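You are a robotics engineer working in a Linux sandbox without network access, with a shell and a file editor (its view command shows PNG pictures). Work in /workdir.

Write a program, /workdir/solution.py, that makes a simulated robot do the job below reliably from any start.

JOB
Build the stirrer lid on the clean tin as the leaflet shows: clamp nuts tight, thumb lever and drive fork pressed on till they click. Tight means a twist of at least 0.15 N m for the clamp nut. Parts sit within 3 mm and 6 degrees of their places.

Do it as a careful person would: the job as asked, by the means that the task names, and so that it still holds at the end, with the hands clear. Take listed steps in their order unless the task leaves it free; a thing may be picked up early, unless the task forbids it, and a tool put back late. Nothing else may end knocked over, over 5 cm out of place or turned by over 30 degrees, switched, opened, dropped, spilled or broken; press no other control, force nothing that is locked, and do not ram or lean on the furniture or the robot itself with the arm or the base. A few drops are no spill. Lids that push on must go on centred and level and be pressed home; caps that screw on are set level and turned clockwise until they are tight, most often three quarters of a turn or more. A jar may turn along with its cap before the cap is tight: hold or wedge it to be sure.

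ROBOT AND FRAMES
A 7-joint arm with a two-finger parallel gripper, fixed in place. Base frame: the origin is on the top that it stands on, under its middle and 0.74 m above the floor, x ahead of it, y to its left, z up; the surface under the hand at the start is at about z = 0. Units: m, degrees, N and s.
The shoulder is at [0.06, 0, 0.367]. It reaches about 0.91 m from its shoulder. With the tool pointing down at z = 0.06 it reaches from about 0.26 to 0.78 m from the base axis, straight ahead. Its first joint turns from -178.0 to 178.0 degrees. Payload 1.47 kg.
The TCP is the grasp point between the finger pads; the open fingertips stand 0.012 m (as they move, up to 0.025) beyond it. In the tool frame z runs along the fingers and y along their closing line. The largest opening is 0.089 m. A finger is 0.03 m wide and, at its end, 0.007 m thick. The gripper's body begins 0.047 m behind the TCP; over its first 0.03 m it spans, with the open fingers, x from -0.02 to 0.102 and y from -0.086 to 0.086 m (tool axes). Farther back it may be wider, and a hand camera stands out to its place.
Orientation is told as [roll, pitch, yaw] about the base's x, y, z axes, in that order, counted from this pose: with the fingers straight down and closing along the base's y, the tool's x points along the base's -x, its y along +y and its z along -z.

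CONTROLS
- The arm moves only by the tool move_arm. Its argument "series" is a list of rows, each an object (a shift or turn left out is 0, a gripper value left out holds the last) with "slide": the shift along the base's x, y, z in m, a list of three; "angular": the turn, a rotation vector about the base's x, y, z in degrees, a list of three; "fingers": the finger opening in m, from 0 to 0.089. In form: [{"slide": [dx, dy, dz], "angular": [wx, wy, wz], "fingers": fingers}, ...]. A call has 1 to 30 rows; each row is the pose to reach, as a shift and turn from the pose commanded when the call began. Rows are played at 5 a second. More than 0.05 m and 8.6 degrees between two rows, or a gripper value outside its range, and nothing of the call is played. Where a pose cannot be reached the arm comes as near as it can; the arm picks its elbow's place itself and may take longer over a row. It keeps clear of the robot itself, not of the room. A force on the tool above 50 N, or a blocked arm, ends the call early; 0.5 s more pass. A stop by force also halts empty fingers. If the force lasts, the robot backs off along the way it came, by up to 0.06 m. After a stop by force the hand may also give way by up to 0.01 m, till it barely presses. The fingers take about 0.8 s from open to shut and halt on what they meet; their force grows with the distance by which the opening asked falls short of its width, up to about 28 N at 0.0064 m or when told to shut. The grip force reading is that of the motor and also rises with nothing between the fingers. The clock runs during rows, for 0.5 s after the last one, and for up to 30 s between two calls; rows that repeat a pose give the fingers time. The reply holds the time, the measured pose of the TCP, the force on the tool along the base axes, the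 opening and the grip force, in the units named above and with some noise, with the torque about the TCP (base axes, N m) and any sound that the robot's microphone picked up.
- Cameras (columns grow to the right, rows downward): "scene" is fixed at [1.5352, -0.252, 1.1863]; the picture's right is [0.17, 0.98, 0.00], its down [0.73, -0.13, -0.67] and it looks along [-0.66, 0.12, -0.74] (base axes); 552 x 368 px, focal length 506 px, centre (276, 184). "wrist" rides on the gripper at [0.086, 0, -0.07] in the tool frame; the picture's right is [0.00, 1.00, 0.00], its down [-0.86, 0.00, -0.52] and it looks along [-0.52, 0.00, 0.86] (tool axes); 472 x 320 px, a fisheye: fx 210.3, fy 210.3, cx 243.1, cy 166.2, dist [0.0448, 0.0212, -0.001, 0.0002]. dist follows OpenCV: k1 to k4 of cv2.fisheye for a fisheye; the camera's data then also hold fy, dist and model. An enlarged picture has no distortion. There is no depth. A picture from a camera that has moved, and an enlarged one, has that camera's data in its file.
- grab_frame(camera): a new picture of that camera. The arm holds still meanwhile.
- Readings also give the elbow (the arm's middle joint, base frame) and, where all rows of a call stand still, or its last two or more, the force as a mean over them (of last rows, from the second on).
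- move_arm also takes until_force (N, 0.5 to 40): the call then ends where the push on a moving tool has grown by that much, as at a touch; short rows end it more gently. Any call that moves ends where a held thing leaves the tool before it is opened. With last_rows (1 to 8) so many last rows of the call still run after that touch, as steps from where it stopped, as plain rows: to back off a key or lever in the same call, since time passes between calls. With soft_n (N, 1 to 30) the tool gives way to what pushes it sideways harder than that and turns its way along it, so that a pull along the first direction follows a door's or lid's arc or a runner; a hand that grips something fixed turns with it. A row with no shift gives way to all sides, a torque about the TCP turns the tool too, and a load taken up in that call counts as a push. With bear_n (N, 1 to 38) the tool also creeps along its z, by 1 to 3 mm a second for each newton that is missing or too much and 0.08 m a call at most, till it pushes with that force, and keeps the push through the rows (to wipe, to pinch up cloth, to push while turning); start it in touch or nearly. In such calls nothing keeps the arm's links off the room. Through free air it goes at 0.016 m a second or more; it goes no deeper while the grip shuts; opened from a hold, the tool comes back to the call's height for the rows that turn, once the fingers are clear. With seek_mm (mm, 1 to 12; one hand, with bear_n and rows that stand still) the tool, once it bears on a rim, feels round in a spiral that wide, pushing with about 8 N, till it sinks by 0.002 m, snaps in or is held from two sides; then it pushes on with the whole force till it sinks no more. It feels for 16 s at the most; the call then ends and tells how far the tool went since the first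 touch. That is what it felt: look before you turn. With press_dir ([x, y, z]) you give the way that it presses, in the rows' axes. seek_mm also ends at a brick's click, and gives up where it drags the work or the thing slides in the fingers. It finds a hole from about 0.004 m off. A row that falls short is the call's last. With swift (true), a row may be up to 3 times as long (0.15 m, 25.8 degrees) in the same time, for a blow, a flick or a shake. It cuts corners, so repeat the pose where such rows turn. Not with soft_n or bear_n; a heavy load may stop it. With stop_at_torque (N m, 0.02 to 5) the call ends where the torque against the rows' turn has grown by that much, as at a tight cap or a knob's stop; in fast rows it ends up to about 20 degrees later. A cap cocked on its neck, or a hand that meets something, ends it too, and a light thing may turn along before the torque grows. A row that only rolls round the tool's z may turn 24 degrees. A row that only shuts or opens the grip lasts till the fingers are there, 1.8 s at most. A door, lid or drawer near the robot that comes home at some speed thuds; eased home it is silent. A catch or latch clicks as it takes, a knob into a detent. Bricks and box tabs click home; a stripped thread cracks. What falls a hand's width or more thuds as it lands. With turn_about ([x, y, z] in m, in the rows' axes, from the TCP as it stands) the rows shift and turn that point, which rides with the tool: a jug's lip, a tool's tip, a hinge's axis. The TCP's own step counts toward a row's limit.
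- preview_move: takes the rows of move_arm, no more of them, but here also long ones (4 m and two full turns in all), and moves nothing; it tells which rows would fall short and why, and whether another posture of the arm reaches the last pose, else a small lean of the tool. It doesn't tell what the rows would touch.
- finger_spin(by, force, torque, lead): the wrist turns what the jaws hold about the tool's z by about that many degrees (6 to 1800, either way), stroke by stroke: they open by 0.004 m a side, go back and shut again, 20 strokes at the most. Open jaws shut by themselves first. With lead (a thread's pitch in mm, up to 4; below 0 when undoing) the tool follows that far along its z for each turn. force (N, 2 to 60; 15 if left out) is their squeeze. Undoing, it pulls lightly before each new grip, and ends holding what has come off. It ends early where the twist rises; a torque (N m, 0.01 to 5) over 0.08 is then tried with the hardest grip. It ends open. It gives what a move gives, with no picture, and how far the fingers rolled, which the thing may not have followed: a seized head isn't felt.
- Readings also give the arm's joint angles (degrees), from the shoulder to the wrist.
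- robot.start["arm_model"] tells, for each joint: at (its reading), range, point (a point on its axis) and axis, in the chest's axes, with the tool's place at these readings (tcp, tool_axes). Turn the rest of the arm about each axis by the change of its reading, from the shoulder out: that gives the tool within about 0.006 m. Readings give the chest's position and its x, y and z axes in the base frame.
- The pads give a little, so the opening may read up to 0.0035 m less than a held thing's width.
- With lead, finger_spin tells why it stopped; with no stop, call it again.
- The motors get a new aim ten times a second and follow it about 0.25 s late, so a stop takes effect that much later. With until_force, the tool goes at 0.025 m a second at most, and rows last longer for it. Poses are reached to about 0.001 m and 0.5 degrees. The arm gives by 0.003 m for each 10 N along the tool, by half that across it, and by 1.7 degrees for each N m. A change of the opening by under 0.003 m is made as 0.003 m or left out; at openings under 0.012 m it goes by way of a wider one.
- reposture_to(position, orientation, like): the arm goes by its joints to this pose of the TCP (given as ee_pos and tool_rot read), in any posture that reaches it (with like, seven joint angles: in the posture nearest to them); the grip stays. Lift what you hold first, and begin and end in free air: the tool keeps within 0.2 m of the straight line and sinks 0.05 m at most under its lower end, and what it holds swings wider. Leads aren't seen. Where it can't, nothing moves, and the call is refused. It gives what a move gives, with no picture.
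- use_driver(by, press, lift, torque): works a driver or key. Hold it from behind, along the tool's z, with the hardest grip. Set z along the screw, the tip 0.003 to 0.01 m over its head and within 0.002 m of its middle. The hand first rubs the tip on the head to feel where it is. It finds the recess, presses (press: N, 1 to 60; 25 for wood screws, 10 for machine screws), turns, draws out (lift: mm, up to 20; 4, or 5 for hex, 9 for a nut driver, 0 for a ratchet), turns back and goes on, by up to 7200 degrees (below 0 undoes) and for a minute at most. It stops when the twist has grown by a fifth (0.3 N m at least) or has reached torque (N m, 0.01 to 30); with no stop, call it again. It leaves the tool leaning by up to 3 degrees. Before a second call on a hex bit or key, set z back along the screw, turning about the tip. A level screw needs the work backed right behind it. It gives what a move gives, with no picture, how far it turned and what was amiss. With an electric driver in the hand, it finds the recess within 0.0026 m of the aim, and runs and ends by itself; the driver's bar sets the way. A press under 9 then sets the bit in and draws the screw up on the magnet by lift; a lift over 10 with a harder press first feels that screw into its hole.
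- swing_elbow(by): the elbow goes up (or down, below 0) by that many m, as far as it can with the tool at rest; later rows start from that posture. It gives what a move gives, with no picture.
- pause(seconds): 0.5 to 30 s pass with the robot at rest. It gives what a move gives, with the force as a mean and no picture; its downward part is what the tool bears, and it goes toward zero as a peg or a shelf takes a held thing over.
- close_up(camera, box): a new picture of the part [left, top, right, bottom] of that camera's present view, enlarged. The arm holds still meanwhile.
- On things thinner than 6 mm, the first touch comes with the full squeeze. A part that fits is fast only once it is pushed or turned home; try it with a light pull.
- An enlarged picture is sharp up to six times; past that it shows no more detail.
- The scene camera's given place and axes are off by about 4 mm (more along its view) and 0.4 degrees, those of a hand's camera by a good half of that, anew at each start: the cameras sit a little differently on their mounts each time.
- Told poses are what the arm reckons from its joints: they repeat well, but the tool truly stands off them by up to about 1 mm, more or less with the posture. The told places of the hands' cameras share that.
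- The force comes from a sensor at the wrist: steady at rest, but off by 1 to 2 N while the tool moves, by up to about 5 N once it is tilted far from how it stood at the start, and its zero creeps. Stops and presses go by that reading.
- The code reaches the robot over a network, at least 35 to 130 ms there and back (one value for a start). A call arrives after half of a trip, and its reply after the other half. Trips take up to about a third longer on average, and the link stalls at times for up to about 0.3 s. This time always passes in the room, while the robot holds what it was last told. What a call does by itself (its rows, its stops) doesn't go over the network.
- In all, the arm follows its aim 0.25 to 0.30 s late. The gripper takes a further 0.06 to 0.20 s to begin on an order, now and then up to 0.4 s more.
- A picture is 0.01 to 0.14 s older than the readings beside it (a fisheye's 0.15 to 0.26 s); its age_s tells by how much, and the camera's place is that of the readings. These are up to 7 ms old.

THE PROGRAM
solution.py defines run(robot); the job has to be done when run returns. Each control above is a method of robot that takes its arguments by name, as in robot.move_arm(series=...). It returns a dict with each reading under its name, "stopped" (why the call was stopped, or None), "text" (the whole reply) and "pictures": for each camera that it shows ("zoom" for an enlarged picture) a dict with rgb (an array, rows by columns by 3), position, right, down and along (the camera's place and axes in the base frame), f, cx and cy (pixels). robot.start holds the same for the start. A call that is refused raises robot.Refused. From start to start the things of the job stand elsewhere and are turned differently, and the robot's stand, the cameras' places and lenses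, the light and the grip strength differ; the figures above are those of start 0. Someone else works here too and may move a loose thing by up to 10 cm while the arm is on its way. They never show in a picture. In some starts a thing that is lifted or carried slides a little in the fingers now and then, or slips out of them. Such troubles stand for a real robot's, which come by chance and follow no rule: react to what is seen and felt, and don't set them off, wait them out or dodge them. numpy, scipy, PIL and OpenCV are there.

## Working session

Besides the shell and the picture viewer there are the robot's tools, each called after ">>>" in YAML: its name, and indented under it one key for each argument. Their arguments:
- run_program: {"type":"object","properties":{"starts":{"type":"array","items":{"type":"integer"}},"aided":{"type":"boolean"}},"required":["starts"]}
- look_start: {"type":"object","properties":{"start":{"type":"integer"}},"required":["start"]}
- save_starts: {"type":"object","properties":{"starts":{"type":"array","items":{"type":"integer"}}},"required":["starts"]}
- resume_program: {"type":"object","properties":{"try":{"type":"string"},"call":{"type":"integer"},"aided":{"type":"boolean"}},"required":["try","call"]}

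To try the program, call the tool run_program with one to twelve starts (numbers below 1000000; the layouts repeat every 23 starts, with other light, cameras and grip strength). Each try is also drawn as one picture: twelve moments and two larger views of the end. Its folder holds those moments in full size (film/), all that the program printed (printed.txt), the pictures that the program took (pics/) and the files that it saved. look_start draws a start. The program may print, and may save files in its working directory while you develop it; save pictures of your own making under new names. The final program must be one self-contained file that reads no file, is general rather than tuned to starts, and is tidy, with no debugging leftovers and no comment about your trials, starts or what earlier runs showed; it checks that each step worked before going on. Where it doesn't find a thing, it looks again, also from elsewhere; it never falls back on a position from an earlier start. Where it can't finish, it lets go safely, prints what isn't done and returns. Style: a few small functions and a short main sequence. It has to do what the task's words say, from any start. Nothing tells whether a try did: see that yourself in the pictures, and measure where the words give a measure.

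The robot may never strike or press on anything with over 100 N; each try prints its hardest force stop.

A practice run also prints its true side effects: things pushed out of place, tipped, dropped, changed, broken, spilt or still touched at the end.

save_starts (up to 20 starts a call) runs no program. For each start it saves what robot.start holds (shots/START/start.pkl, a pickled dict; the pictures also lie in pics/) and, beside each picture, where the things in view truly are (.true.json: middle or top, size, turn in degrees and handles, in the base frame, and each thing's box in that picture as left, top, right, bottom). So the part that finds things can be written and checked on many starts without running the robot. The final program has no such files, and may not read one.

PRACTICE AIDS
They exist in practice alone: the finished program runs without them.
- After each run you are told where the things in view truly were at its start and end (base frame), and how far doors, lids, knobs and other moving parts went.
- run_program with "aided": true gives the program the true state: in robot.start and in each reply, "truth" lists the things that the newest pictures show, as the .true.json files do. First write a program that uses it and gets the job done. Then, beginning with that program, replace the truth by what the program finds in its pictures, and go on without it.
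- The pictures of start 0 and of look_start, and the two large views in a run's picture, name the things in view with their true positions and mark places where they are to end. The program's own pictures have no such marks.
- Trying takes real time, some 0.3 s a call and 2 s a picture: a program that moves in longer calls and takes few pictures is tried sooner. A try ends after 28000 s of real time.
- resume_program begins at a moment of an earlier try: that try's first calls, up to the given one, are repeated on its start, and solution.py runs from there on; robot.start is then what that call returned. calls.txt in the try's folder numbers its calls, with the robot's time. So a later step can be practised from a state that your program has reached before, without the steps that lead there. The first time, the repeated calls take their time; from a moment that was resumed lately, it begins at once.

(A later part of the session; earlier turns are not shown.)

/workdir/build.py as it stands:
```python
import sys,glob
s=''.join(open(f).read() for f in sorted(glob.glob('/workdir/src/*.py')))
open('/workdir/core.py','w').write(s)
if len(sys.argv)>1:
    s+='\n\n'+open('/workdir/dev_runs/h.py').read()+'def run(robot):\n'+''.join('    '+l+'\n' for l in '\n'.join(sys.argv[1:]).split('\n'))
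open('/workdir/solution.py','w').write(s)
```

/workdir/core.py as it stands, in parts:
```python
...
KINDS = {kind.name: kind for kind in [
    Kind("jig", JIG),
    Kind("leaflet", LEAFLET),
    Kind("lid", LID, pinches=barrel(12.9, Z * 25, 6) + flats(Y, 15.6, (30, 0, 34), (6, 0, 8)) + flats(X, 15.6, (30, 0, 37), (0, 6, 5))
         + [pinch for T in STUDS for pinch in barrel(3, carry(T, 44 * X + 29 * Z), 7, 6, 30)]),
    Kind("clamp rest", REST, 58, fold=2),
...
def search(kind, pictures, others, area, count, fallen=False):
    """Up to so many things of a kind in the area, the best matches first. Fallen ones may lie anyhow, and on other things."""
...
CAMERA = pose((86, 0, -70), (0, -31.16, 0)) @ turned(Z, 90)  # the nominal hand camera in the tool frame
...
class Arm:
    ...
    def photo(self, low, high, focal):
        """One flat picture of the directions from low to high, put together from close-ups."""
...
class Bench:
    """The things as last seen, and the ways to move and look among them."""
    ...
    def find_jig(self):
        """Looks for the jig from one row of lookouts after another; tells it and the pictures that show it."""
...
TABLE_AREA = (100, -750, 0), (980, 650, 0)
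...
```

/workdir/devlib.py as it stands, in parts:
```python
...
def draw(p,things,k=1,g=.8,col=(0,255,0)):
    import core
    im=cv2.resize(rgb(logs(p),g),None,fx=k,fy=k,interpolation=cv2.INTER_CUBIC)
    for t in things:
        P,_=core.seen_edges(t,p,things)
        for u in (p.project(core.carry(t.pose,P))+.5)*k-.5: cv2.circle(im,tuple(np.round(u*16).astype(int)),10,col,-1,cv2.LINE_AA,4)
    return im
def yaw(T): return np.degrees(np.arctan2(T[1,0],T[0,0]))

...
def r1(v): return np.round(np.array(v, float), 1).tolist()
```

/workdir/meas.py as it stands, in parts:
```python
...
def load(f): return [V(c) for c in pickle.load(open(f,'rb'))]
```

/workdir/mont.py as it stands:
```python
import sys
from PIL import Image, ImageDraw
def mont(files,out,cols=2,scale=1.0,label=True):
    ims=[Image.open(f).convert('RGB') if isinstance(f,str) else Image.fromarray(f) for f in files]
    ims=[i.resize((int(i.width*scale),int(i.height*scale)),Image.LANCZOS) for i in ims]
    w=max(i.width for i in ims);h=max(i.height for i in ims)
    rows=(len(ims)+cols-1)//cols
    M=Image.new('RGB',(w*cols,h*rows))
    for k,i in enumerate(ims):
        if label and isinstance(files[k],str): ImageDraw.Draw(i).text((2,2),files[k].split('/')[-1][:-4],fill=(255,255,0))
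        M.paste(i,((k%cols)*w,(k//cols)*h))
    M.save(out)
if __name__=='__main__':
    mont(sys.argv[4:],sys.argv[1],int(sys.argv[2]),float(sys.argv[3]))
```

View /workdir/runs/043_start16/film.png

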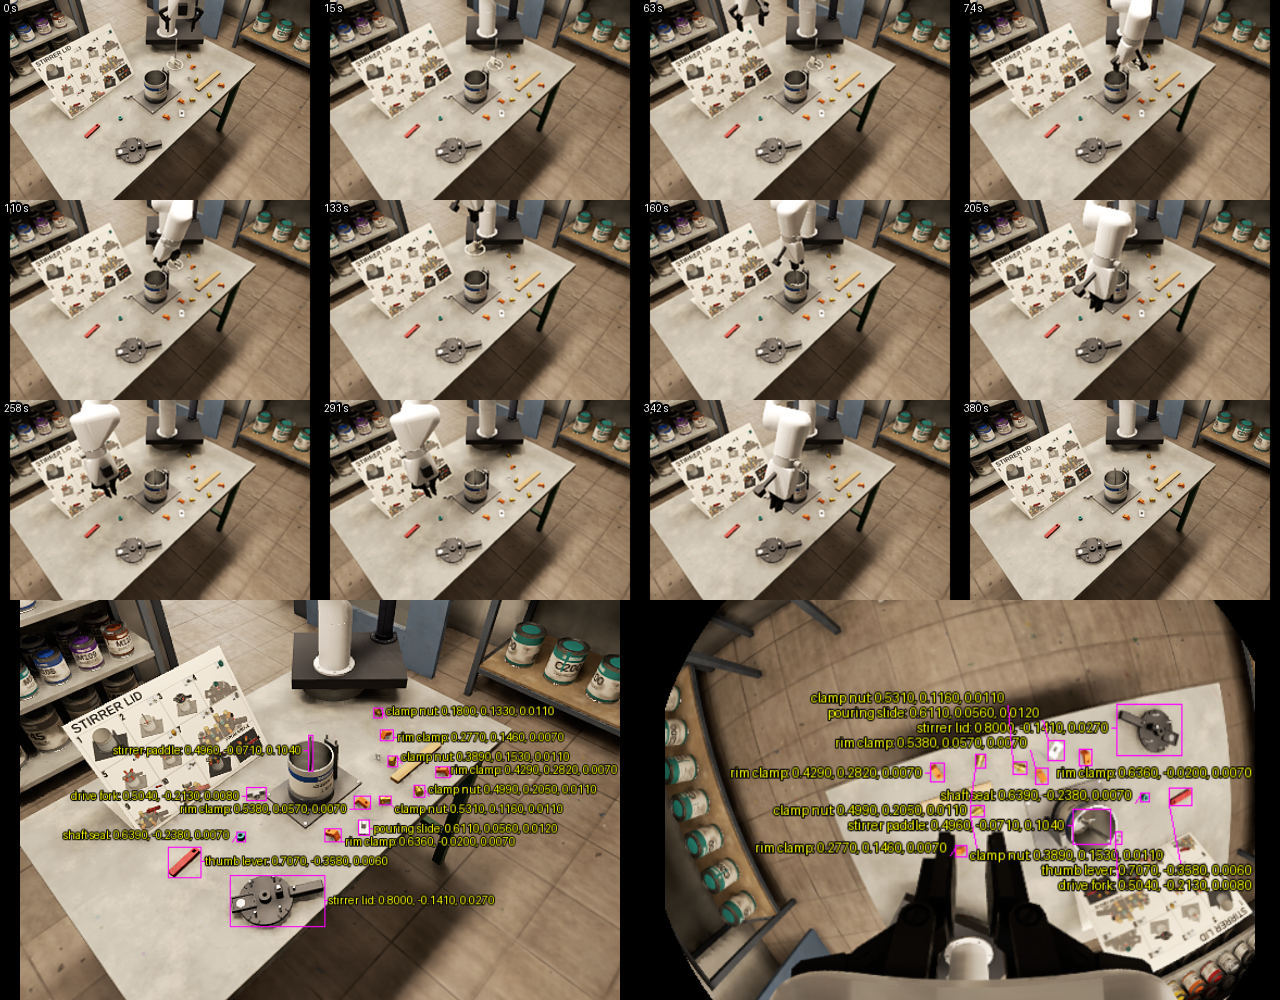

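```bash
cd /workdir && python3 build.py "steps(begin(robot),0,2)" && ls runs/043_start13 runs/043_start13/film && ls runs/043_start13/pics | head -5 && ls runs/043_start13/pics | wc -l
```

```text
runs/043_start13:
calls.txt
film
film.png
pics
printed.txt
solution.py

runs/043_start13/film:
00_0s.png
01_74s.png
02_133s.png
03_219s.png
04_341s.png
05_472s.png
06_724s.png
07_955s.png
08_1177s.png
09_1448s.png
10_1694s.png
11_1999s.png
000_scene.json
000_scene.png
000_wrist.json
000_wrist.png
007_zoom.json
858
```

>>> run_program:
  starts: [13,14,16]

```text
start 13: the program ran to its end; ended at 255 s after 179 calls; force stops 0; side effects: none; picture: runs/044_start13/film.png
truly, at the start (base frame, m): stirrer paddle middle [0.411, 0.15, 0.092], turned -137.0 degrees; stirrer lid middle [0.762, -0.137, 0.027], turned -108.0 degrees; shaft seal middle [0.475, -0.186, 0.007], turned 73.0 degrees; rim clamp middle [0.306, 0.117, 0.007], turned 164.0 degrees; rim clamp middle [0.298, 0.462, 0.007], turned -105.0 degrees; rim clamp middle [0.305, 0.036, 0.007], turned 61.0 degrees; rim clamp middle [0.244, -0.05, 0.007], turned -30.0 degrees; pouring slide middle [0.585, 0.133, 0.012], turned -76.0 degrees; clamp nut middle [0.68, 0.097, 0.011], turned -175.0 degrees; clamp nut middle [0.551, 0.208, 0.011], turned -32.0 degrees; clamp nut middle [0.228, 0.33, 0.011], turned -68.0 degrees; clamp nut middle [0.338, 0.004, 0.011], turned 144.0 degrees; thumb lever middle [0.673, -0.007, 0.006], turned -14.0 degrees; drive fork middle [0.712, -0.325, 0.008], turned 147.0 degrees; leaflet middle [0.424, -0.317, 0.133], turned 135.0 degrees
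truly, at the end (base frame, m): stirrer paddle middle [0.495, 0.0, 0.104], turned 135.0 degrees; stirrer lid middle [0.476, 0.019, 0.152], turned 135.0 degrees; shaft seal middle [0.475, -0.186, 0.007], turned 73.0 degrees; rim clamp middle [0.306, 0.117, 0.007], turned 164.0 degrees; rim clamp middle [0.298, 0.462, 0.007], turned -105.0 degrees; rim clamp middle [0.305, 0.036, 0.007], turned 61.0 degrees; rim clamp middle [0.244, -0.05, 0.007], turned -30.0 degrees; pouring slide middle [0.585, 0.133, 0.012], turned -76.0 degrees; lever spring middle [0.494, 0.244, 0.009], turned 167.0 degrees; clamp nut middle [0.68, 0.097, 0.011], turned -175.0 degrees; clamp nut middle [0.551, 0.208, 0.011], turned -32.0 degrees; clamp nut middle [0.228, 0.33, 0.011], turned -68.0 degrees; clamp nut middle [0.338, 0.004, 0.011], turned 144.0 degrees; thumb lever middle [0.673, -0.007, 0.006], turned -14.0 degrees; drive fork middle [0.712, -0.325, 0.008], turned 147.0 degrees
survey 69 156
done 179 310

start 14: the program ran to its end; ended at 250 s after 178 calls; force stops 0; side effects: none; picture: runs/044_start14/film.png
truly, at the start (base frame, m): stirrer paddle middle [0.295, 0.097, 0.092], turned 136.0 degrees; stirrer lid middle [0.832, -0.276, 0.027], turned -71.0 degrees; shaft seal middle [0.359, -0.122, 0.007], turned 49.0 degrees; rim clamp middle [0.456, 0.051, 0.007], turned 130.0 degrees; rim clamp middle [0.589, 0.047, 0.007], turned 138.0 degrees; rim clamp middle [0.469, 0.239, 0.007], turned 43.0 degrees; rim clamp middle [0.272, -0.086, 0.007], turned -176.0 degrees; pouring slide middle [0.657, -0.059, 0.012], turned -143.0 degrees; lever spring middle [0.613, 0.082, 0.009], turned 82.0 degrees; clamp nut middle [0.42, 0.111, 0.011],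 turned -3.0 degrees; clamp nut middle [0.375, 0.007, 0.011], turned -131.0 degrees; clamp nut middle [0.584, 0.136, 0.011], turned 4.0 degrees; clamp nut middle [0.289, 0.339, 0.011], turned -63.0 degrees; thumb lever middle [0.432, -0.222, 0.006], turned -38.0 degrees; drive fork middle [0.673, -0.376, 0.008], turned 112.0 degrees; leaflet middle [0.505, -0.504, 0.133], turned 139.0 degrees
truly, at the end (base frame, m): stirrer paddle middle [0.531, -0.106, 0.104], turned 133.0 degrees; stirrer lid middle [0.513, -0.088, 0.152], turned 135.0 degrees; shaft seal middle [0.359, -0.122, 0.007], turned 49.0 degrees; rim clamp middle [0.456, 0.051, 0.007], turned 130.0 degrees; rim clamp middle [0.589, 0.047, 0.007], turned 138.0 degrees; rim clamp middle [0.469, 0.239, 0.007], turned 43.0 degrees; rim clamp middle [0.272, -0.086, 0.007], turned -176.0 degrees; pouring slide middle [0.657, -0.059, 0.012], turned -143.0 degrees; lever spring middle [0.613, 0.082, 0.009], turned 82.0 degrees; clamp nut middle [0.42, 0.111, 0.011], turned -3.0 degrees; clamp nut middle [0.375, 0.007, 0.011], turned -131.0 degrees; clamp nut middle [0.584, 0.136, 0.011], turned 4.0 degrees; clamp nut middle [0.289, 0.339, 0.011], turned -63.0 degrees; thumb lever middle [0.432, -0.222, 0.006], turned -38.0 degrees; drive fork middle [0.673, -0.376, 0.008], turned 112.0 degrees
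survey 69 156
done 178 312

start 16: the program ran to its end; ended at 245 s after 173 calls; force stops 0; side effects: none; picture: runs/044_start16/film.png
truly, at the start (base frame, m): stirrer paddle middle [0.25, 0.043, 0.092], turned -144.0 degrees; stirrer lid middle [0.8, -0.141, 0.027], turned 104.0 degrees; shaft seal middle [0.639, -0.238, 0.007], turned 135.0 degrees; rim clamp middle [0.636, -0.02, 0.007], turned 52.0 degrees; rim clamp middle [0.429, 0.282, 0.007], turned 60.0 degrees; rim clamp middle [0.538, 0.057, 0.007], turned -118.0 degrees; rim clamp middle [0.277, 0.146, 0.007], turned -48.0 degrees; pouring slide middle [0.611, 0.056, 0.012], turned 178.0 degrees; lever spring middle [0.373, 0.113, 0.009], turned 7.0 degrees; clamp nut middle [0.531, 0.116, 0.011], turned 96.0 degrees; clamp nut middle [0.499, 0.205, 0.011], turned -167.0 degrees; clamp nut middle [0.18, 0.133, 0.011], turned 21.0 degrees; clamp nut middle [0.389, 0.153, 0.011], turned 154.0 degrees; thumb lever middle [0.707, -0.358, 0.006], turned -36.0 degrees; drive fork middle [0.504, -0.213, 0.008], turned -75.0 degrees; clamp rest middle [0.389, 0.219, 0.006], turned 135.0 degrees
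truly, at the end (base frame, m): stirrer paddle middle [0.496, -0.07, 0.104], turned 133.0 degrees; stirrer lid middle [0.477, -0.051, 0.152], turned 135.0 degrees; shaft seal middle [0.639, -0.238, 0.007], turned 135.0 degrees; rim clamp middle [0.636, -0.02, 0.007], turned 52.0 degrees; rim clamp middle [0.429, 0.282, 0.007], turned 60.0 degrees; rim clamp middle [0.538, 0.057, 0.007], turned -118.0 degrees; rim clamp middle [0.277, 0.146, 0.007], turned -48.0 degrees; pouring slide middle [0.611, 0.056, 0.012], turned 178.0 degrees; clamp nut middle [0.531, 0.116, 0.011], turned 96.0 degrees; clamp nut middle [0.499, 0.205, 0.011], turned -167.0 degrees; clamp nut middle [0.18, 0.133, 0.011], turned 21.0 degrees; clamp nut middle [0.389, 0.153, 0.011], turned 154.0 degrees; thumb lever middle [0.707, -0.358, 0.006], turned -36.0 degrees; drive fork middle [0.504, -0.213, 0.008], turned -75.0 degrees
survey 69 157
done 173 298
```

```bash
cd /workdir && cat replay.py | head -40; cat devlib.py; cat runs/043_start16/pics/007_zoom.json; head -16 runs/044_start16/detail.txt | cut -c1-230; head -12 runs/043_start16/calls.txt
```

```text
"""replays the survey of a run and stores its pictures"""
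from devlib import *
import core as C,re,os
from core import *
from PIL import Image
class Fake:
    class Refused(Exception): pass
    def __init__(s,d):
        s.start=pickle.load(open(d+'/st0.pkl','rb'))['start'];s.L=iter(open(d+'/log.txt'));s.q=s.start['joint angles']
        s.P=iter(sorted(glob.glob(d+'/pics/*_zoom.png'),key=lambda f:int(os.path.basename(f).split('_')[0])))
    def reply(s,k):
        l=next(s.L);assert l.split()[1]==k,(l,k);g=lambda a:np.array(eval(re.search(a+r'=(\[[^]]*\]|[\d.]+)',l)[1]))
        return {'ee_pos':g('ee_pos')/1000,'tool_rot':g('tool_rot'),'ft_force':g('ft_force'),'width':g('width')/1000,'joint angles':s.q,'stopped':None}
    def move_arm(s,**k): return s.reply('move_arm')
    def reposture_to(s,like,**k): s.q=like;return s.reply('reposture_to')
    def close_up(s,**k):
        next(s.L);f=next(s.P);j=json.load(open(f[:-3]+'json'));j['rgb']=np.array(Image.open(f))[...,:3];return {'pictures':{'zoom':j}}
if __name__=='__main__':
  for r in sys.argv[1:]:
    b=Bench(Fake('runs/'+r));PICS=[];ph=Arm.photo
    def photo(s,*a): PICS.append(p:=ph(s,*a));return p
    Arm.photo=photo;cal=Bench.calibrate
    def calibrate(s,jig,pictures):
        global PRE
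        PRE=[(t.kind.name,t.pose.copy()) for t in s.things[1:]],s.arm.camera.mount.copy();cal(s,jig,pictures)
    Bench.calibrate=calibrate;b.survey();Arm.photo=ph;Bench.calibrate=cal
    for p in PICS:p.maps={};p.image=p.image.astype(np.float16)
    pickle.dump((PICS,PRE,[(t.kind.name,t.pose) for t in b.things[1:]]),open(f'tmp/cal_{r}.pkl','wb'));print(r,len(PICS),r1(b.arm.camera.mount[:3,3]),flush=True)
import pickle,json,glob,time,sys
import numpy as np
from mont import mont
def rgb(logim,g=.8): return (255*np.clip((np.exp(np.nan_to_num(logim.astype(np.float32)))-12)/255,0,1)**g).astype(np.uint8)
NAMES={'stirrer paddle':'paddle','stirrer lid':'lid','shaft seal':'seal','rim clamp':'clamp','pouring slide':'slide','lever spring':'spring','clamp nut':'nut','thumb lever':'lever','drive fork':'fork','clamp rest':'rest','leaflet':'leaflet'}
def truth(s):
    L=[]
    for f in sorted(glob.glob(f'/workdir/shots/{s}/pics/*.true.json')):
        for t in json.load(open(f))['things']:
            if not any(t['centre']==u['centre'] for u in L): L.append(t)
    return [(NAMES.get(t['name'],t['name']),np.array(t['centre'])*1000,t['yaw']) for t in L]
import cv2
def load_over(s):
    import core
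    mount=core.Camera()
    return [core.Picture(a[0].astype(np.float32),a[1],mount,*a[3:]) for a in pickle.load(open(f'/workdir/runs/008_start{s}/over.pkl','rb'))]
def draw(p,things,k=1,g=.8,col=(0,255,0)):
    import core
    im=cv2.resize(rgb(logs(p),g),None,fx=k,fy=k,interpolation=cv2.INTER_CUBIC)
    for t in things:
        P,_=core.seen_edges(t,p,things)
        for u in (p.project(core.carry(t.pose,P))+.5)*k-.5: cv2.circle(im,tuple(np.round(u*16).astype(int)),10,col,-1,cv2.LINE_AA,4)
    return im
def yaw(T): return np.degrees(np.arctan2(T[1,0],T[0,0]))

def logs(p):
    m,a,b=np.moveaxis(p.image,-1,0);G=m-(a-b)/3
    return np.dstack([G+a,G,G-b])
def unpack(im):
    if not isinstance(im,bytes): return im.astype(np.float32)
    a=cv2.imdecode(np.frombuffer(im,np.uint8),1).astype(np.float32);a[a==0]=np.nan
    return a/np.float32(63.5)+np.float32((2,-2,-2))
def load_fit(path):
    import core
    im,told,mount,white,focal,centre,tool,opening,name,T0,T1,oth=pickle.load(open(path,'rb'))
    p=core.Picture(np.zeros((4,4,3),np.float32),told,core.Camera(mount,white),focal,centre,tool,opening);p.image=unpack(im)
    return p,core.Thing(core.KINDS[name],T1),T0,[core.Thing(core.KINDS[n],T) for n,T in oth]
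def show(paths,out='/workdir/tmp/a.png',size=520,cols=3,edges=True,g=.65):
    import core
    ims=[]
    for f in paths:
        p,t,T0,oth=load_fit(f);k=size/max(p.image.shape[:2])
        im=cv2.resize(rgb(logs(p),g),None,fx=k,fy=k,interpolation=cv2.INTER_AREA if k<1 else cv2.INTER_CUBIC)
        if edges:
            P,_=core.seen_edges(t,p,oth)
            for u in (p.project(core.carry(t.pose,P))+.5)*k-.5: cv2.circle(im,tuple(np.round(u*16).astype(int)),10,(0,255,0),-1,cv2.LINE_AA,4)
        c=np.zeros((size,size,3),np.uint8);c[:im.shape[0],:im.shape[1]]=im[:size,:size];cv2.putText(c,f.split('/')[-1][:-4],(4,14),0,.5,(255,255,0));ims.append(c)
    while len(ims)%cols:ims.append(ims[0]*0)
    cv2.imwrite(out,np.vstack([np.hstack(ims[i:i+cols]) for i in range(0,len(ims),cols)])[...,::-1])

def offline(path,joints=None):
    import core
    d=pickle.load(open(path,'rb'))
    class R: start=d['start']
    b=core.Bench(R);b.things+=[core.Thing(core.KINDS[n],*a) for n,*a in d['things']];b.table=d['table']
    if joints is not None:
        b.arm.joints=joints;b.arm.pose=b.arm.aim=b.model.forward(joints[None])[0][0]
    return b
def r1(v): return np.round(np.array(v, float), 1).tolist()
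[28]   line  left[0.5, -0.3, -0.4] f[0.1, -0.1, 0.2] w88.9  
[32]   search jig [(0.52, [489.6, -63.0, 71.8], [0.0, -0.0, 1.0])]
[32]   fit jig n5 s0.64 d[-1.6, 0.1, 0.0] r[0.1, 0.0, 0.0] at[488.0, -62.8, 71.8]
[32]   search leaflet [(0.18, [468.4, -451.8, 132.9], [-0.0, 0.0, 1.0])]
[32]   search lid [(0.45, [802.2, -141.0, 26.4], [0.0, 0.0, 1.0])]
[32]   search clamp rest [(0.13, [615.2, 182.6, 6.0], [-0.0, -0.0, 1.0])]
[32]   search paddle [(0.56, [250.2, 42.7, 88.9], [0.0, 0.0, 1.0])]
[32]   search lever [(0.7, [708.0, -358.6, 4.5], [0.0, 0.0, 1.0])]
[32]   search seal [(0.72, [639.9, -238.2, 6.1], [0.0, -0.0, 1.0])]
[32]   search clamp [(0.57, [636.5, -19.4, 5.8], [0.4, 0.0, 0.9]), (0.54, [429.4, 283.0, 5.4], [0.4, 0.0, 0.9]), (0.45, [277.2, 148.1, 5.8], [0.4, -0.0, 0.9]), (0.39, [539.0, 59.3, 5.6], [0.4, -0.0, 0.9])]
[32]   search nut [(0.47, [181.2, 134.2, 10.3], [1.0, -0.0, 0.0]), (0.45, [499.7, 206.4, 10.0], [1.0, -0.0, -0.0]), (0.39, [390.3, 154.6, 10.5], [1.0, -0.0, 0.0]), (0.37, [531.6, 116.5, 10.4], [1.0, -0.0, -0.0])]
[32]   search slide [(0.63, [612.2, 56.0, 11.2], [-0.0, -0.0, 1.0])]
[32]   search fork [(0.52, [503.9, -212.8, 7.7], [-0.0, 1.0, -0.2])]
[32]   search spring [(0.52, [374.2, 114.5, 8.0], [-0.0, -0.0, 1.0])]
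[69]   fit jig n11 s0.27 d[-0.3, -0.2, -1.1] r[0.1, -0.1, -0.3] at[487.6, -63.1, 70.7]
[69]   fit jig n11 s0.43 d[-0.2, -0.0, 2.0] r[-0.0, 0.0, 0.0] at[487.4, -63.1, 72.6]
1 1.6 s move_arm
2 5.2 s reposture_to
3 8.2 s reposture_to
4 10.2 s move_arm
5 10.3 s close_up
6 10.5 s close_up
7 10.6 s close_up
8 10.8 s close_up
9 13.1 s reposture_to
10 15.2 s move_arm
11 15.2 s close_up
12 15.4 s close_upcat: runs/043_start16/pics/007_zoom.json: No such file or directory
```

```bash
cd /workdir && python3 build.py && ls runs/043_start16/pics | sed -n 5,14p | tr '\n' ' ' && cat runs/043_start16/pics/005_zoom.json | head -c 600; cat > t_survey.py <<'EOF'
"""rebuilds the overview of a run from its saved close-ups: t_survey.py run_dir state_dir"""
from devlib import *
import os, core as C
from core import *
from PIL import Image
C.say = lambda *a: None
def overview(d, start, n=5):
    files = iter(sorted(glob.glob(d + '/pics/*_zoom.png'), key=lambda f: int(os.path.basename(f).split('_')[0])))
    class R:
        def close_up(s, **k):
            f = next(files); j = json.load(open(f[:-3] + 'json')); j['rgb'] = np.array(Image.open(f))[..., :3]; return {'pictures': {'zoom': j}}
    R.start = start; b = Bench(R()); pics = []
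    for _ in range(n):
        p = b.arm.photo((-0.62, -0.92), (0.62, 0.42), 770); p.tool = p.told @ inv(CAMERA); pics.append(p)
    return b, pics
def survey(b, pics):
    b.overview = lambda *a: pics
    jig, pics = b.find_jig(); b.things.append(jig)
    for kind in list(KINDS.values())[1:]:
        b.things += search(kind, pics, b.things, TABLE_AREA, kind.count)
if __name__ == '__main__':
    b, pics = overview(sys.argv[1], pickle.load(open(sys.argv[2] + '/st0.pkl', 'rb'))['start']); survey(b, pics)
    for t in b.things[1:]: print(t.kind.name, round(float(t.score), 2), r1(t.middle), round(yaw(t.pose)))
    cv2.imwrite('tmp/a.png', np.hstack([draw(p, b.things, 0.45) for p in pics[1:4]])[..., ::-1])
EOF
./py t_survey.py runs/043_start16 runs/044_start16
```

```text
006_zoom.json 006_zoom.png 008_zoom.json 008_zoom.png 009_zoom.json 009_zoom.png 010_zoom.json 010_zoom.png 013_zoom.json 013_zoom.png jig 0.62 [488.3, -62.7, 72.2] 135
leaflet 0.19 [885.7, -245.6, 132.9] 135
lid 0.43 [803.2, -141.2, 26.5] 102
clamp rest 0.22 [389.7, 220.3, 4.5] 135
paddle 0.59 [250.5, 42.8, 88.8] 38
lever 0.71 [708.7, -358.9, 4.4] -36
seal 0.73 [640.4, -238.2, 6.0] 4
clamp 0.61 [637.0, -19.3, 5.6] 52
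clamp 0.59 [429.6, 283.2, 5.5] 60
clamp 0.56 [539.5, 58.4, 4.6] -117
clamp 0.45 [277.6, 148.2, 5.8] -50
nut 0.49 [500.0, 206.4, 9.9] 13
nut 0.47 [181.4, 134.5, 10.4] 22
nut 0.42 [390.3, 154.6, 10.5] 158
nut 0.42 [531.8, 116.7, 10.2] -85
slide 0.63 [612.4, 56.0, 11.3] -2
fork 0.49 [504.3, -213.1, 7.5] -75
spring 0.48 [374.2, 114.7, 8.3] 0cat: runs/043_start16/pics/005_zoom.json: No such file or directory
```

```bash
cd /workdir && ls && wc -l src/*.py && cat src/f_bench.py
```

```text
__pycache__
build.py
core.py
detail.txt
dev.py
dev_runs
devlib.py
ed.py
ev.py
final.py
lg.py
lib0.py
log.txt
m1.py
m2.py
meas.py
mont.py
pics
py
replay.py
runs
sh.py
shots
solution.py
src
start0
t_close.py
t_fall.py
t_flip.py
t_over.py
t_plan.py
t_rand.py
t_ribs.py
t_survey.py
tcal.py
tcal2.py
tmp
  153 src/a_geom.py
  146 src/b_models.py
  251 src/c_vision.py
  188 src/d_arm.py
  226 src/e_plan.py
  216 src/f_bench.py
  484 src/g_job.py
 1664 total


# ---------------------------------------------------------------- moving and looking

class Setback(Exception):
    """Something did not go as it should."""


class DeadEnd(Exception):
    """It is no use to try again."""


SURE = 0.3  # the least score of a thing that is seen close by


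class Bench:
    """The things as last seen, and the ways to move and look among them."""

    def __init__(self, robot):
        self.arm = Arm(robot)
        self.model = self.arm.model
        self.things = [Thing(Kind("stand", STAND), pose(), loose=False)]
        self.table = None  # an outline that surely lies on the table
        self.held, self.hold, self.width = None, None, 0  # what is in the hand, its pose there, and its width
        self.grasp, self.shunned = pose(), []  # the last grasp, and those that came before a setback
        self.last_seen = {}  # for each kind, where one went missing

    def all(self, name):
        return [thing for thing in self.things if thing.kind.name == name]

    def without(self, thing):
        return [other for other in self.things if other is not thing]

    def forget(self, thing):
        """Takes the thing off the list, so that it will be looked for."""
        self.things, self.held = self.without(thing), None
        self.last_seen[thing.kind] = thing.middle

    def lose(self, thing, why):
        self.forget(thing)
        raise Setback(f"the {thing.kind.name} {why}")

    def check(self, stopped=None):
        """Keeps track of the held thing, and raises a setback if it is gone or the arm was stopped."""
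        if self.held:
            if stopped:
                self.arm.wait(1)
            self.held.pose = self.arm.pose @ self.hold
            if self.arm.opening < self.width - 5:
                self.lose(self.held, "slipped out of the hand")
        if stopped:
            raise Setback(f"the arm stopped: {stopped}")

    def move(self, goal, step=30.0, touch=None):
        """A straight move; with a touch in newtons, it tells whether that ended it."""
        stopped = self.arm.line(goal, step, **({"until_force": touch} if touch else {}))
        touched = bool(stopped) and "as much as was asked" in stopped
        self.check(None if touched else stopped)
        return touched

    def room(self, relief, tools, margin=14):
        """How far the hand and its load stay over all that is near them."""
        room = hand_room(relief, tools, np.full(len(tools), max(self.arm.opening - 2 * GAP, 0)), margin)
        if self.held:
            room = np.minimum(room, relief.room(carry(tools @ self.hold, self.held.kind.shape.points), margin))
        return room

    def ways(self, relief, end):
        """Lists of postures that lead over all things to the end posture, the shortest first."""
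        ups, downs = ([tuple(q) for q in (joints, *self.model.postures_over(joints))] for joints in (self.arm.joints, end))

        @lru_cache(None)
        def clear(a, b):
            passed = np.linspace(a, b, 2 + int(span(a, b) / 0.07))[1:]
            return self.room(relief, self.model.forward(passed)[0]).min() > 18 and arm_room(self.model, relief, passed, 48).min() > 0

        routes = [list(itertools.pairwise(dict.fromkeys([ups[0], up, down, downs[0]]))) for up in ups for down in downs]
        for legs in sorted(routes, key=lambda legs: sum(0.3 + span(a, b) for a, b in legs)):
            if all(clear(a, b) for a, b in legs[::2] + legs[1::2]):
                yield [q for a, b in legs for q in np.linspace(a, b, 2 + int(span(a, b) / 2))[1:]]

    def swing(self, joints, splits=2):
        """A move by the joints, in shorter legs if it is refused; tells whether the arm took up that posture."""
        try:
            self.check(self.arm.swing(joints))
        except self.arm.robot.Refused:
            return splits > 0 and self.swing((self.arm.joints + joints) / 2, splits - 1) and self.swing(joints, splits - 1)
        return np.abs(self.arm.joints - joints).max() < 0.15

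    def travel(self, goal, opening=None):
        """Goes straight up, across by the joints and straight down to the goal; higher if it finds no way."""
        relief, over, least = Relief(self.without(self.held)), goal, 0
        for attempt in range(6):
            lift, drop = np.maximum(30 - self.room(relief, np.array([self.arm.pose, over]), 14 + 2 * attempt), least)
            if lift > 2:
                self.move(raised(self.arm.aim, lift))
            if opening is not None and attempt == 0 and abs(opening - self.arm.opening) > 1:
                self.arm.grip(opening)
            ends, reached = self.model.postures(over := raised(over, drop))
            way = next(itertools.islice(self.ways(relief, ends[0]), attempt, None), []) if reached[0] else []
            all(map(self.swing, way))
            if norm((self.arm.pose - over)[:3] * (300, 300, 300, 1)) < 20:
                return self.move(goal)
            least = 25 * (not way and attempt < 3)
        raise Setback("the arm finds no way")

    def picture(self, points, margin, pixels=1030):
        """A picture from where the hand is of these points and so many mm round them."""
        seen = carry(inv(self.arm.pose @ CAMERA), points)
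        rays, pad = seen[:, :2] / np.maximum(seen[:, 2:], 20), margin / max(seen[:, 2].min(), 60)
        low, high = np.clip(rays.min(0) - pad, -0.9, 0.7), np.clip(rays.max(0) + pad, -0.7, 0.85)
        return self.arm.photo(low, high, min(1250, pixels / (high - low).max()))

    def viewpoints(self, target, distance):
        """Tool poses from which the camera has a free view of the target, the nearest first."""
        relief = Relief(self.without(self.held))
        tools = np.array([pose(target, Z * yaw) @ turned(Y, tilt) @ DOWN @ pose(-carry(CAMERA, distance * np.array([0, -0.1, 1])))
                          for yaw in range(0, 360, 20) for tilt in (-15, 0, 20, 45)])
        joints, good = self.model.postures(tools)
        good &= (self.room(relief, tools) > 25) & (arm_room(self.model, relief, joints) > 0)
        good &= (np.abs(joints[:, 5]) > STRAIGHT) & (np.abs(joints[:, 6]) < 2.7)
        sights = np.stack([target + share * ((tools @ CAMERA)[:, :3, 3] - target) for share in np.linspace(0.25, 1, 30)], 1)
        costs = norm(joints - self.arm.joints, axis=1) + 5 * (relief.room(sights, 7) < 0) + 3 * (1 + tools[:, 2, 2])
        return tools[good][np.argsort(costs[good])]

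    def two_pictures(self, points, target, distance, pixels=1030):
        """Pictures of the points from two sides."""
        views, pictures = self.viewpoints(target, distance), []
        while len(views) and len(pictures) < 2:
            self.travel(views[0])
            pictures.append(self.picture(points, 5, pixels))
            views = views[norm((views @ CAMERA)[:, :3, 3] - pictures[-1].eye, axis=1) > 0.7 * distance]
        if not pictures:
            raise Setback("the hand cannot get a view")
        return pictures

    def lookout(self, reach, height, azimuth):
        return pose(self.model.shoulder * X, Z * azimuth) @ pose((reach, 0, height), Y * -18) @ turned(Z, 180) @ DOWN

    def overview(self, reach, height, azimuths):
        """Pictures of the whole table, from those of the lookouts to which the arm finds a way."""
        pictures = []
        for azimuth in azimuths if self.arm.pose[1, 3] > 0 else azimuths[::-1]:
            with suppress(Setback):
                self.travel(self.lookout(reach, height, azimuth))
                pictures.append(self.arm.photo((-0.62, -0.92), (0.62, 0.42), 770))
        return pictures

    def find_jig(self):
        """Looks for the jig from one row of lookouts after another; tells it and the pictures that show it."""
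        camera = self.arm.camera
        for pictures in filter(None, itertools.starmap(self.overview, LOOKOUTS)):
            camera.white = np.nanmedian(pictures[len(pictures) // 2].image[300:, :, 1:], (0, 1))
            for jig in search(KINDS["jig"], pictures, self.things, TABLE_AREA, 1):
                camera.white += np.nanmedian(surroundings(jig, 25, pictures, self.things)[:, 1:], 0)
                if fit(jig, pictures, [], 4, mount_spread=MOUNT_SPREAD) > 0.2:
                    return jig, pictures
        raise DeadEnd("the tin is nowhere to be seen")

    def survey(self):
        """Finds all things, and how the camera sits on the hand."""
        self.move(raised(self.arm.pose, max(450 - self.arm.pose[2, 3], 0)))
        x, y, _ = self.arm.pose[:3, 3] - self.model.shoulder
        self.swing(self.model.postures(self.lookout(460, 530, np.degrees(np.arctan2(y, x))))[0][0])
        jig, pictures = self.find_jig()
        self.things.append(jig)
        for kind in list(KINDS.values())[1:]:
            self.things += search(kind, pictures, self.things, TABLE_AREA, kind.count)
        self.calibrate(jig, pictures)
        for thing in self.things[2:]:
            fit(thing, pictures, self.things, 3)
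        self.table = cv2.convexHull(np.float32([thing.middle[:2] for thing in self.things[1:]]))

    def calibrate(self, jig, pictures):
        """Looks at the jig from all round, which tells both its place and the camera's."""
        views, pictures = self.viewpoints(carry(jig.pose, np.array([15, 0, 110])), 230), list(pictures)
        joints, camera, first = self.model.postures(views)[0], self.arm.camera, jig.pose
        for twist, lean in zip(np.linspace(-2.6, 2.6, 6), itertools.cycle((-0.2, 0.3))):
            self.travel(views[np.argmin(np.abs(joints[:, 6] - twist) + np.abs(views[:, 2, 0] - lean))])
            pictures.append(self.picture(jig.points, 6))

        def trial(shift):
            camera.mount, jig.pose = pose(shift), first
            for reach in (6, 3, 1.5):
                fit(jig, pictures, self.things, reach, (20, 20, 1, 0.2, 0.2, 20), mount_spread=MOUNT_SPREAD)
            return jig.score, camera.mount, jig.pose

        camera.mount = pose()
        for size in (4, 2):
            shifts = camera.mount[:3, 3] + size * np.array(list(itertools.product((-1, 0, 1), (-1, 0, 1), [0])))
            _, camera.mount, jig.pose = max(map(trial, shifts), key=lambda result: result[0])

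    def look_round(self, kind, spot, reach):
        """Looks from two sides for a thing of this kind within reach of a spot, and adds it if it is there."""
        corners = spot + (reach + kind.shape.radius) * np.array([X + Y, X - Y, Y - X, -X - Y])
        pictures = self.two_pictures(np.vstack([corners, spot + Z * kind.shape.radius]), spot, 150 + 1.1 * (reach + kind.shape.radius))
        found = search(kind, pictures, self.things, (spot - reach * (X + Y), spot + reach * (X + Y)), 1, fallen=True)
        self.things += [thing for thing in found if thing.score > SURE]
        return any(thing.score > SURE for thing in found)

    def find(self, kind):
        """Finds a thing that is missing: near its last place, or else anywhere on the table."""
        with suppress(Setback):
            if kind in self.last_seen and self.look_round(kind, self.last_seen[kind] * (1, 1, 0), 115):
                return
        for pictures in filter(None, itertools.starmap(self.overview, LOOKOUTS * 2)):
            for guess in search(kind, pictures, self.things, TABLE_AREA, 3, fallen=True):
                with suppress(Setback):
                    if self.look_round(kind, np.r_[guess.middle[:2], guess.points[:, 2].min()], 25):
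                        return
        raise DeadEnd(f"a {kind.name} is nowhere to be seen")


LOOKOUTS = [(460, 530, (56, 28, 0, -28, -56)), (600, 450, (45, 22, 0, -22, -45)), (330, 450, (70, 35, 0, -35, -70))]
TABLE_AREA = (100, -750, 0), (980, 650, 0)
MOUNT_SPREAD = 2.5, 2.5, 2.5, 0.3, 0.3, 0.3
```

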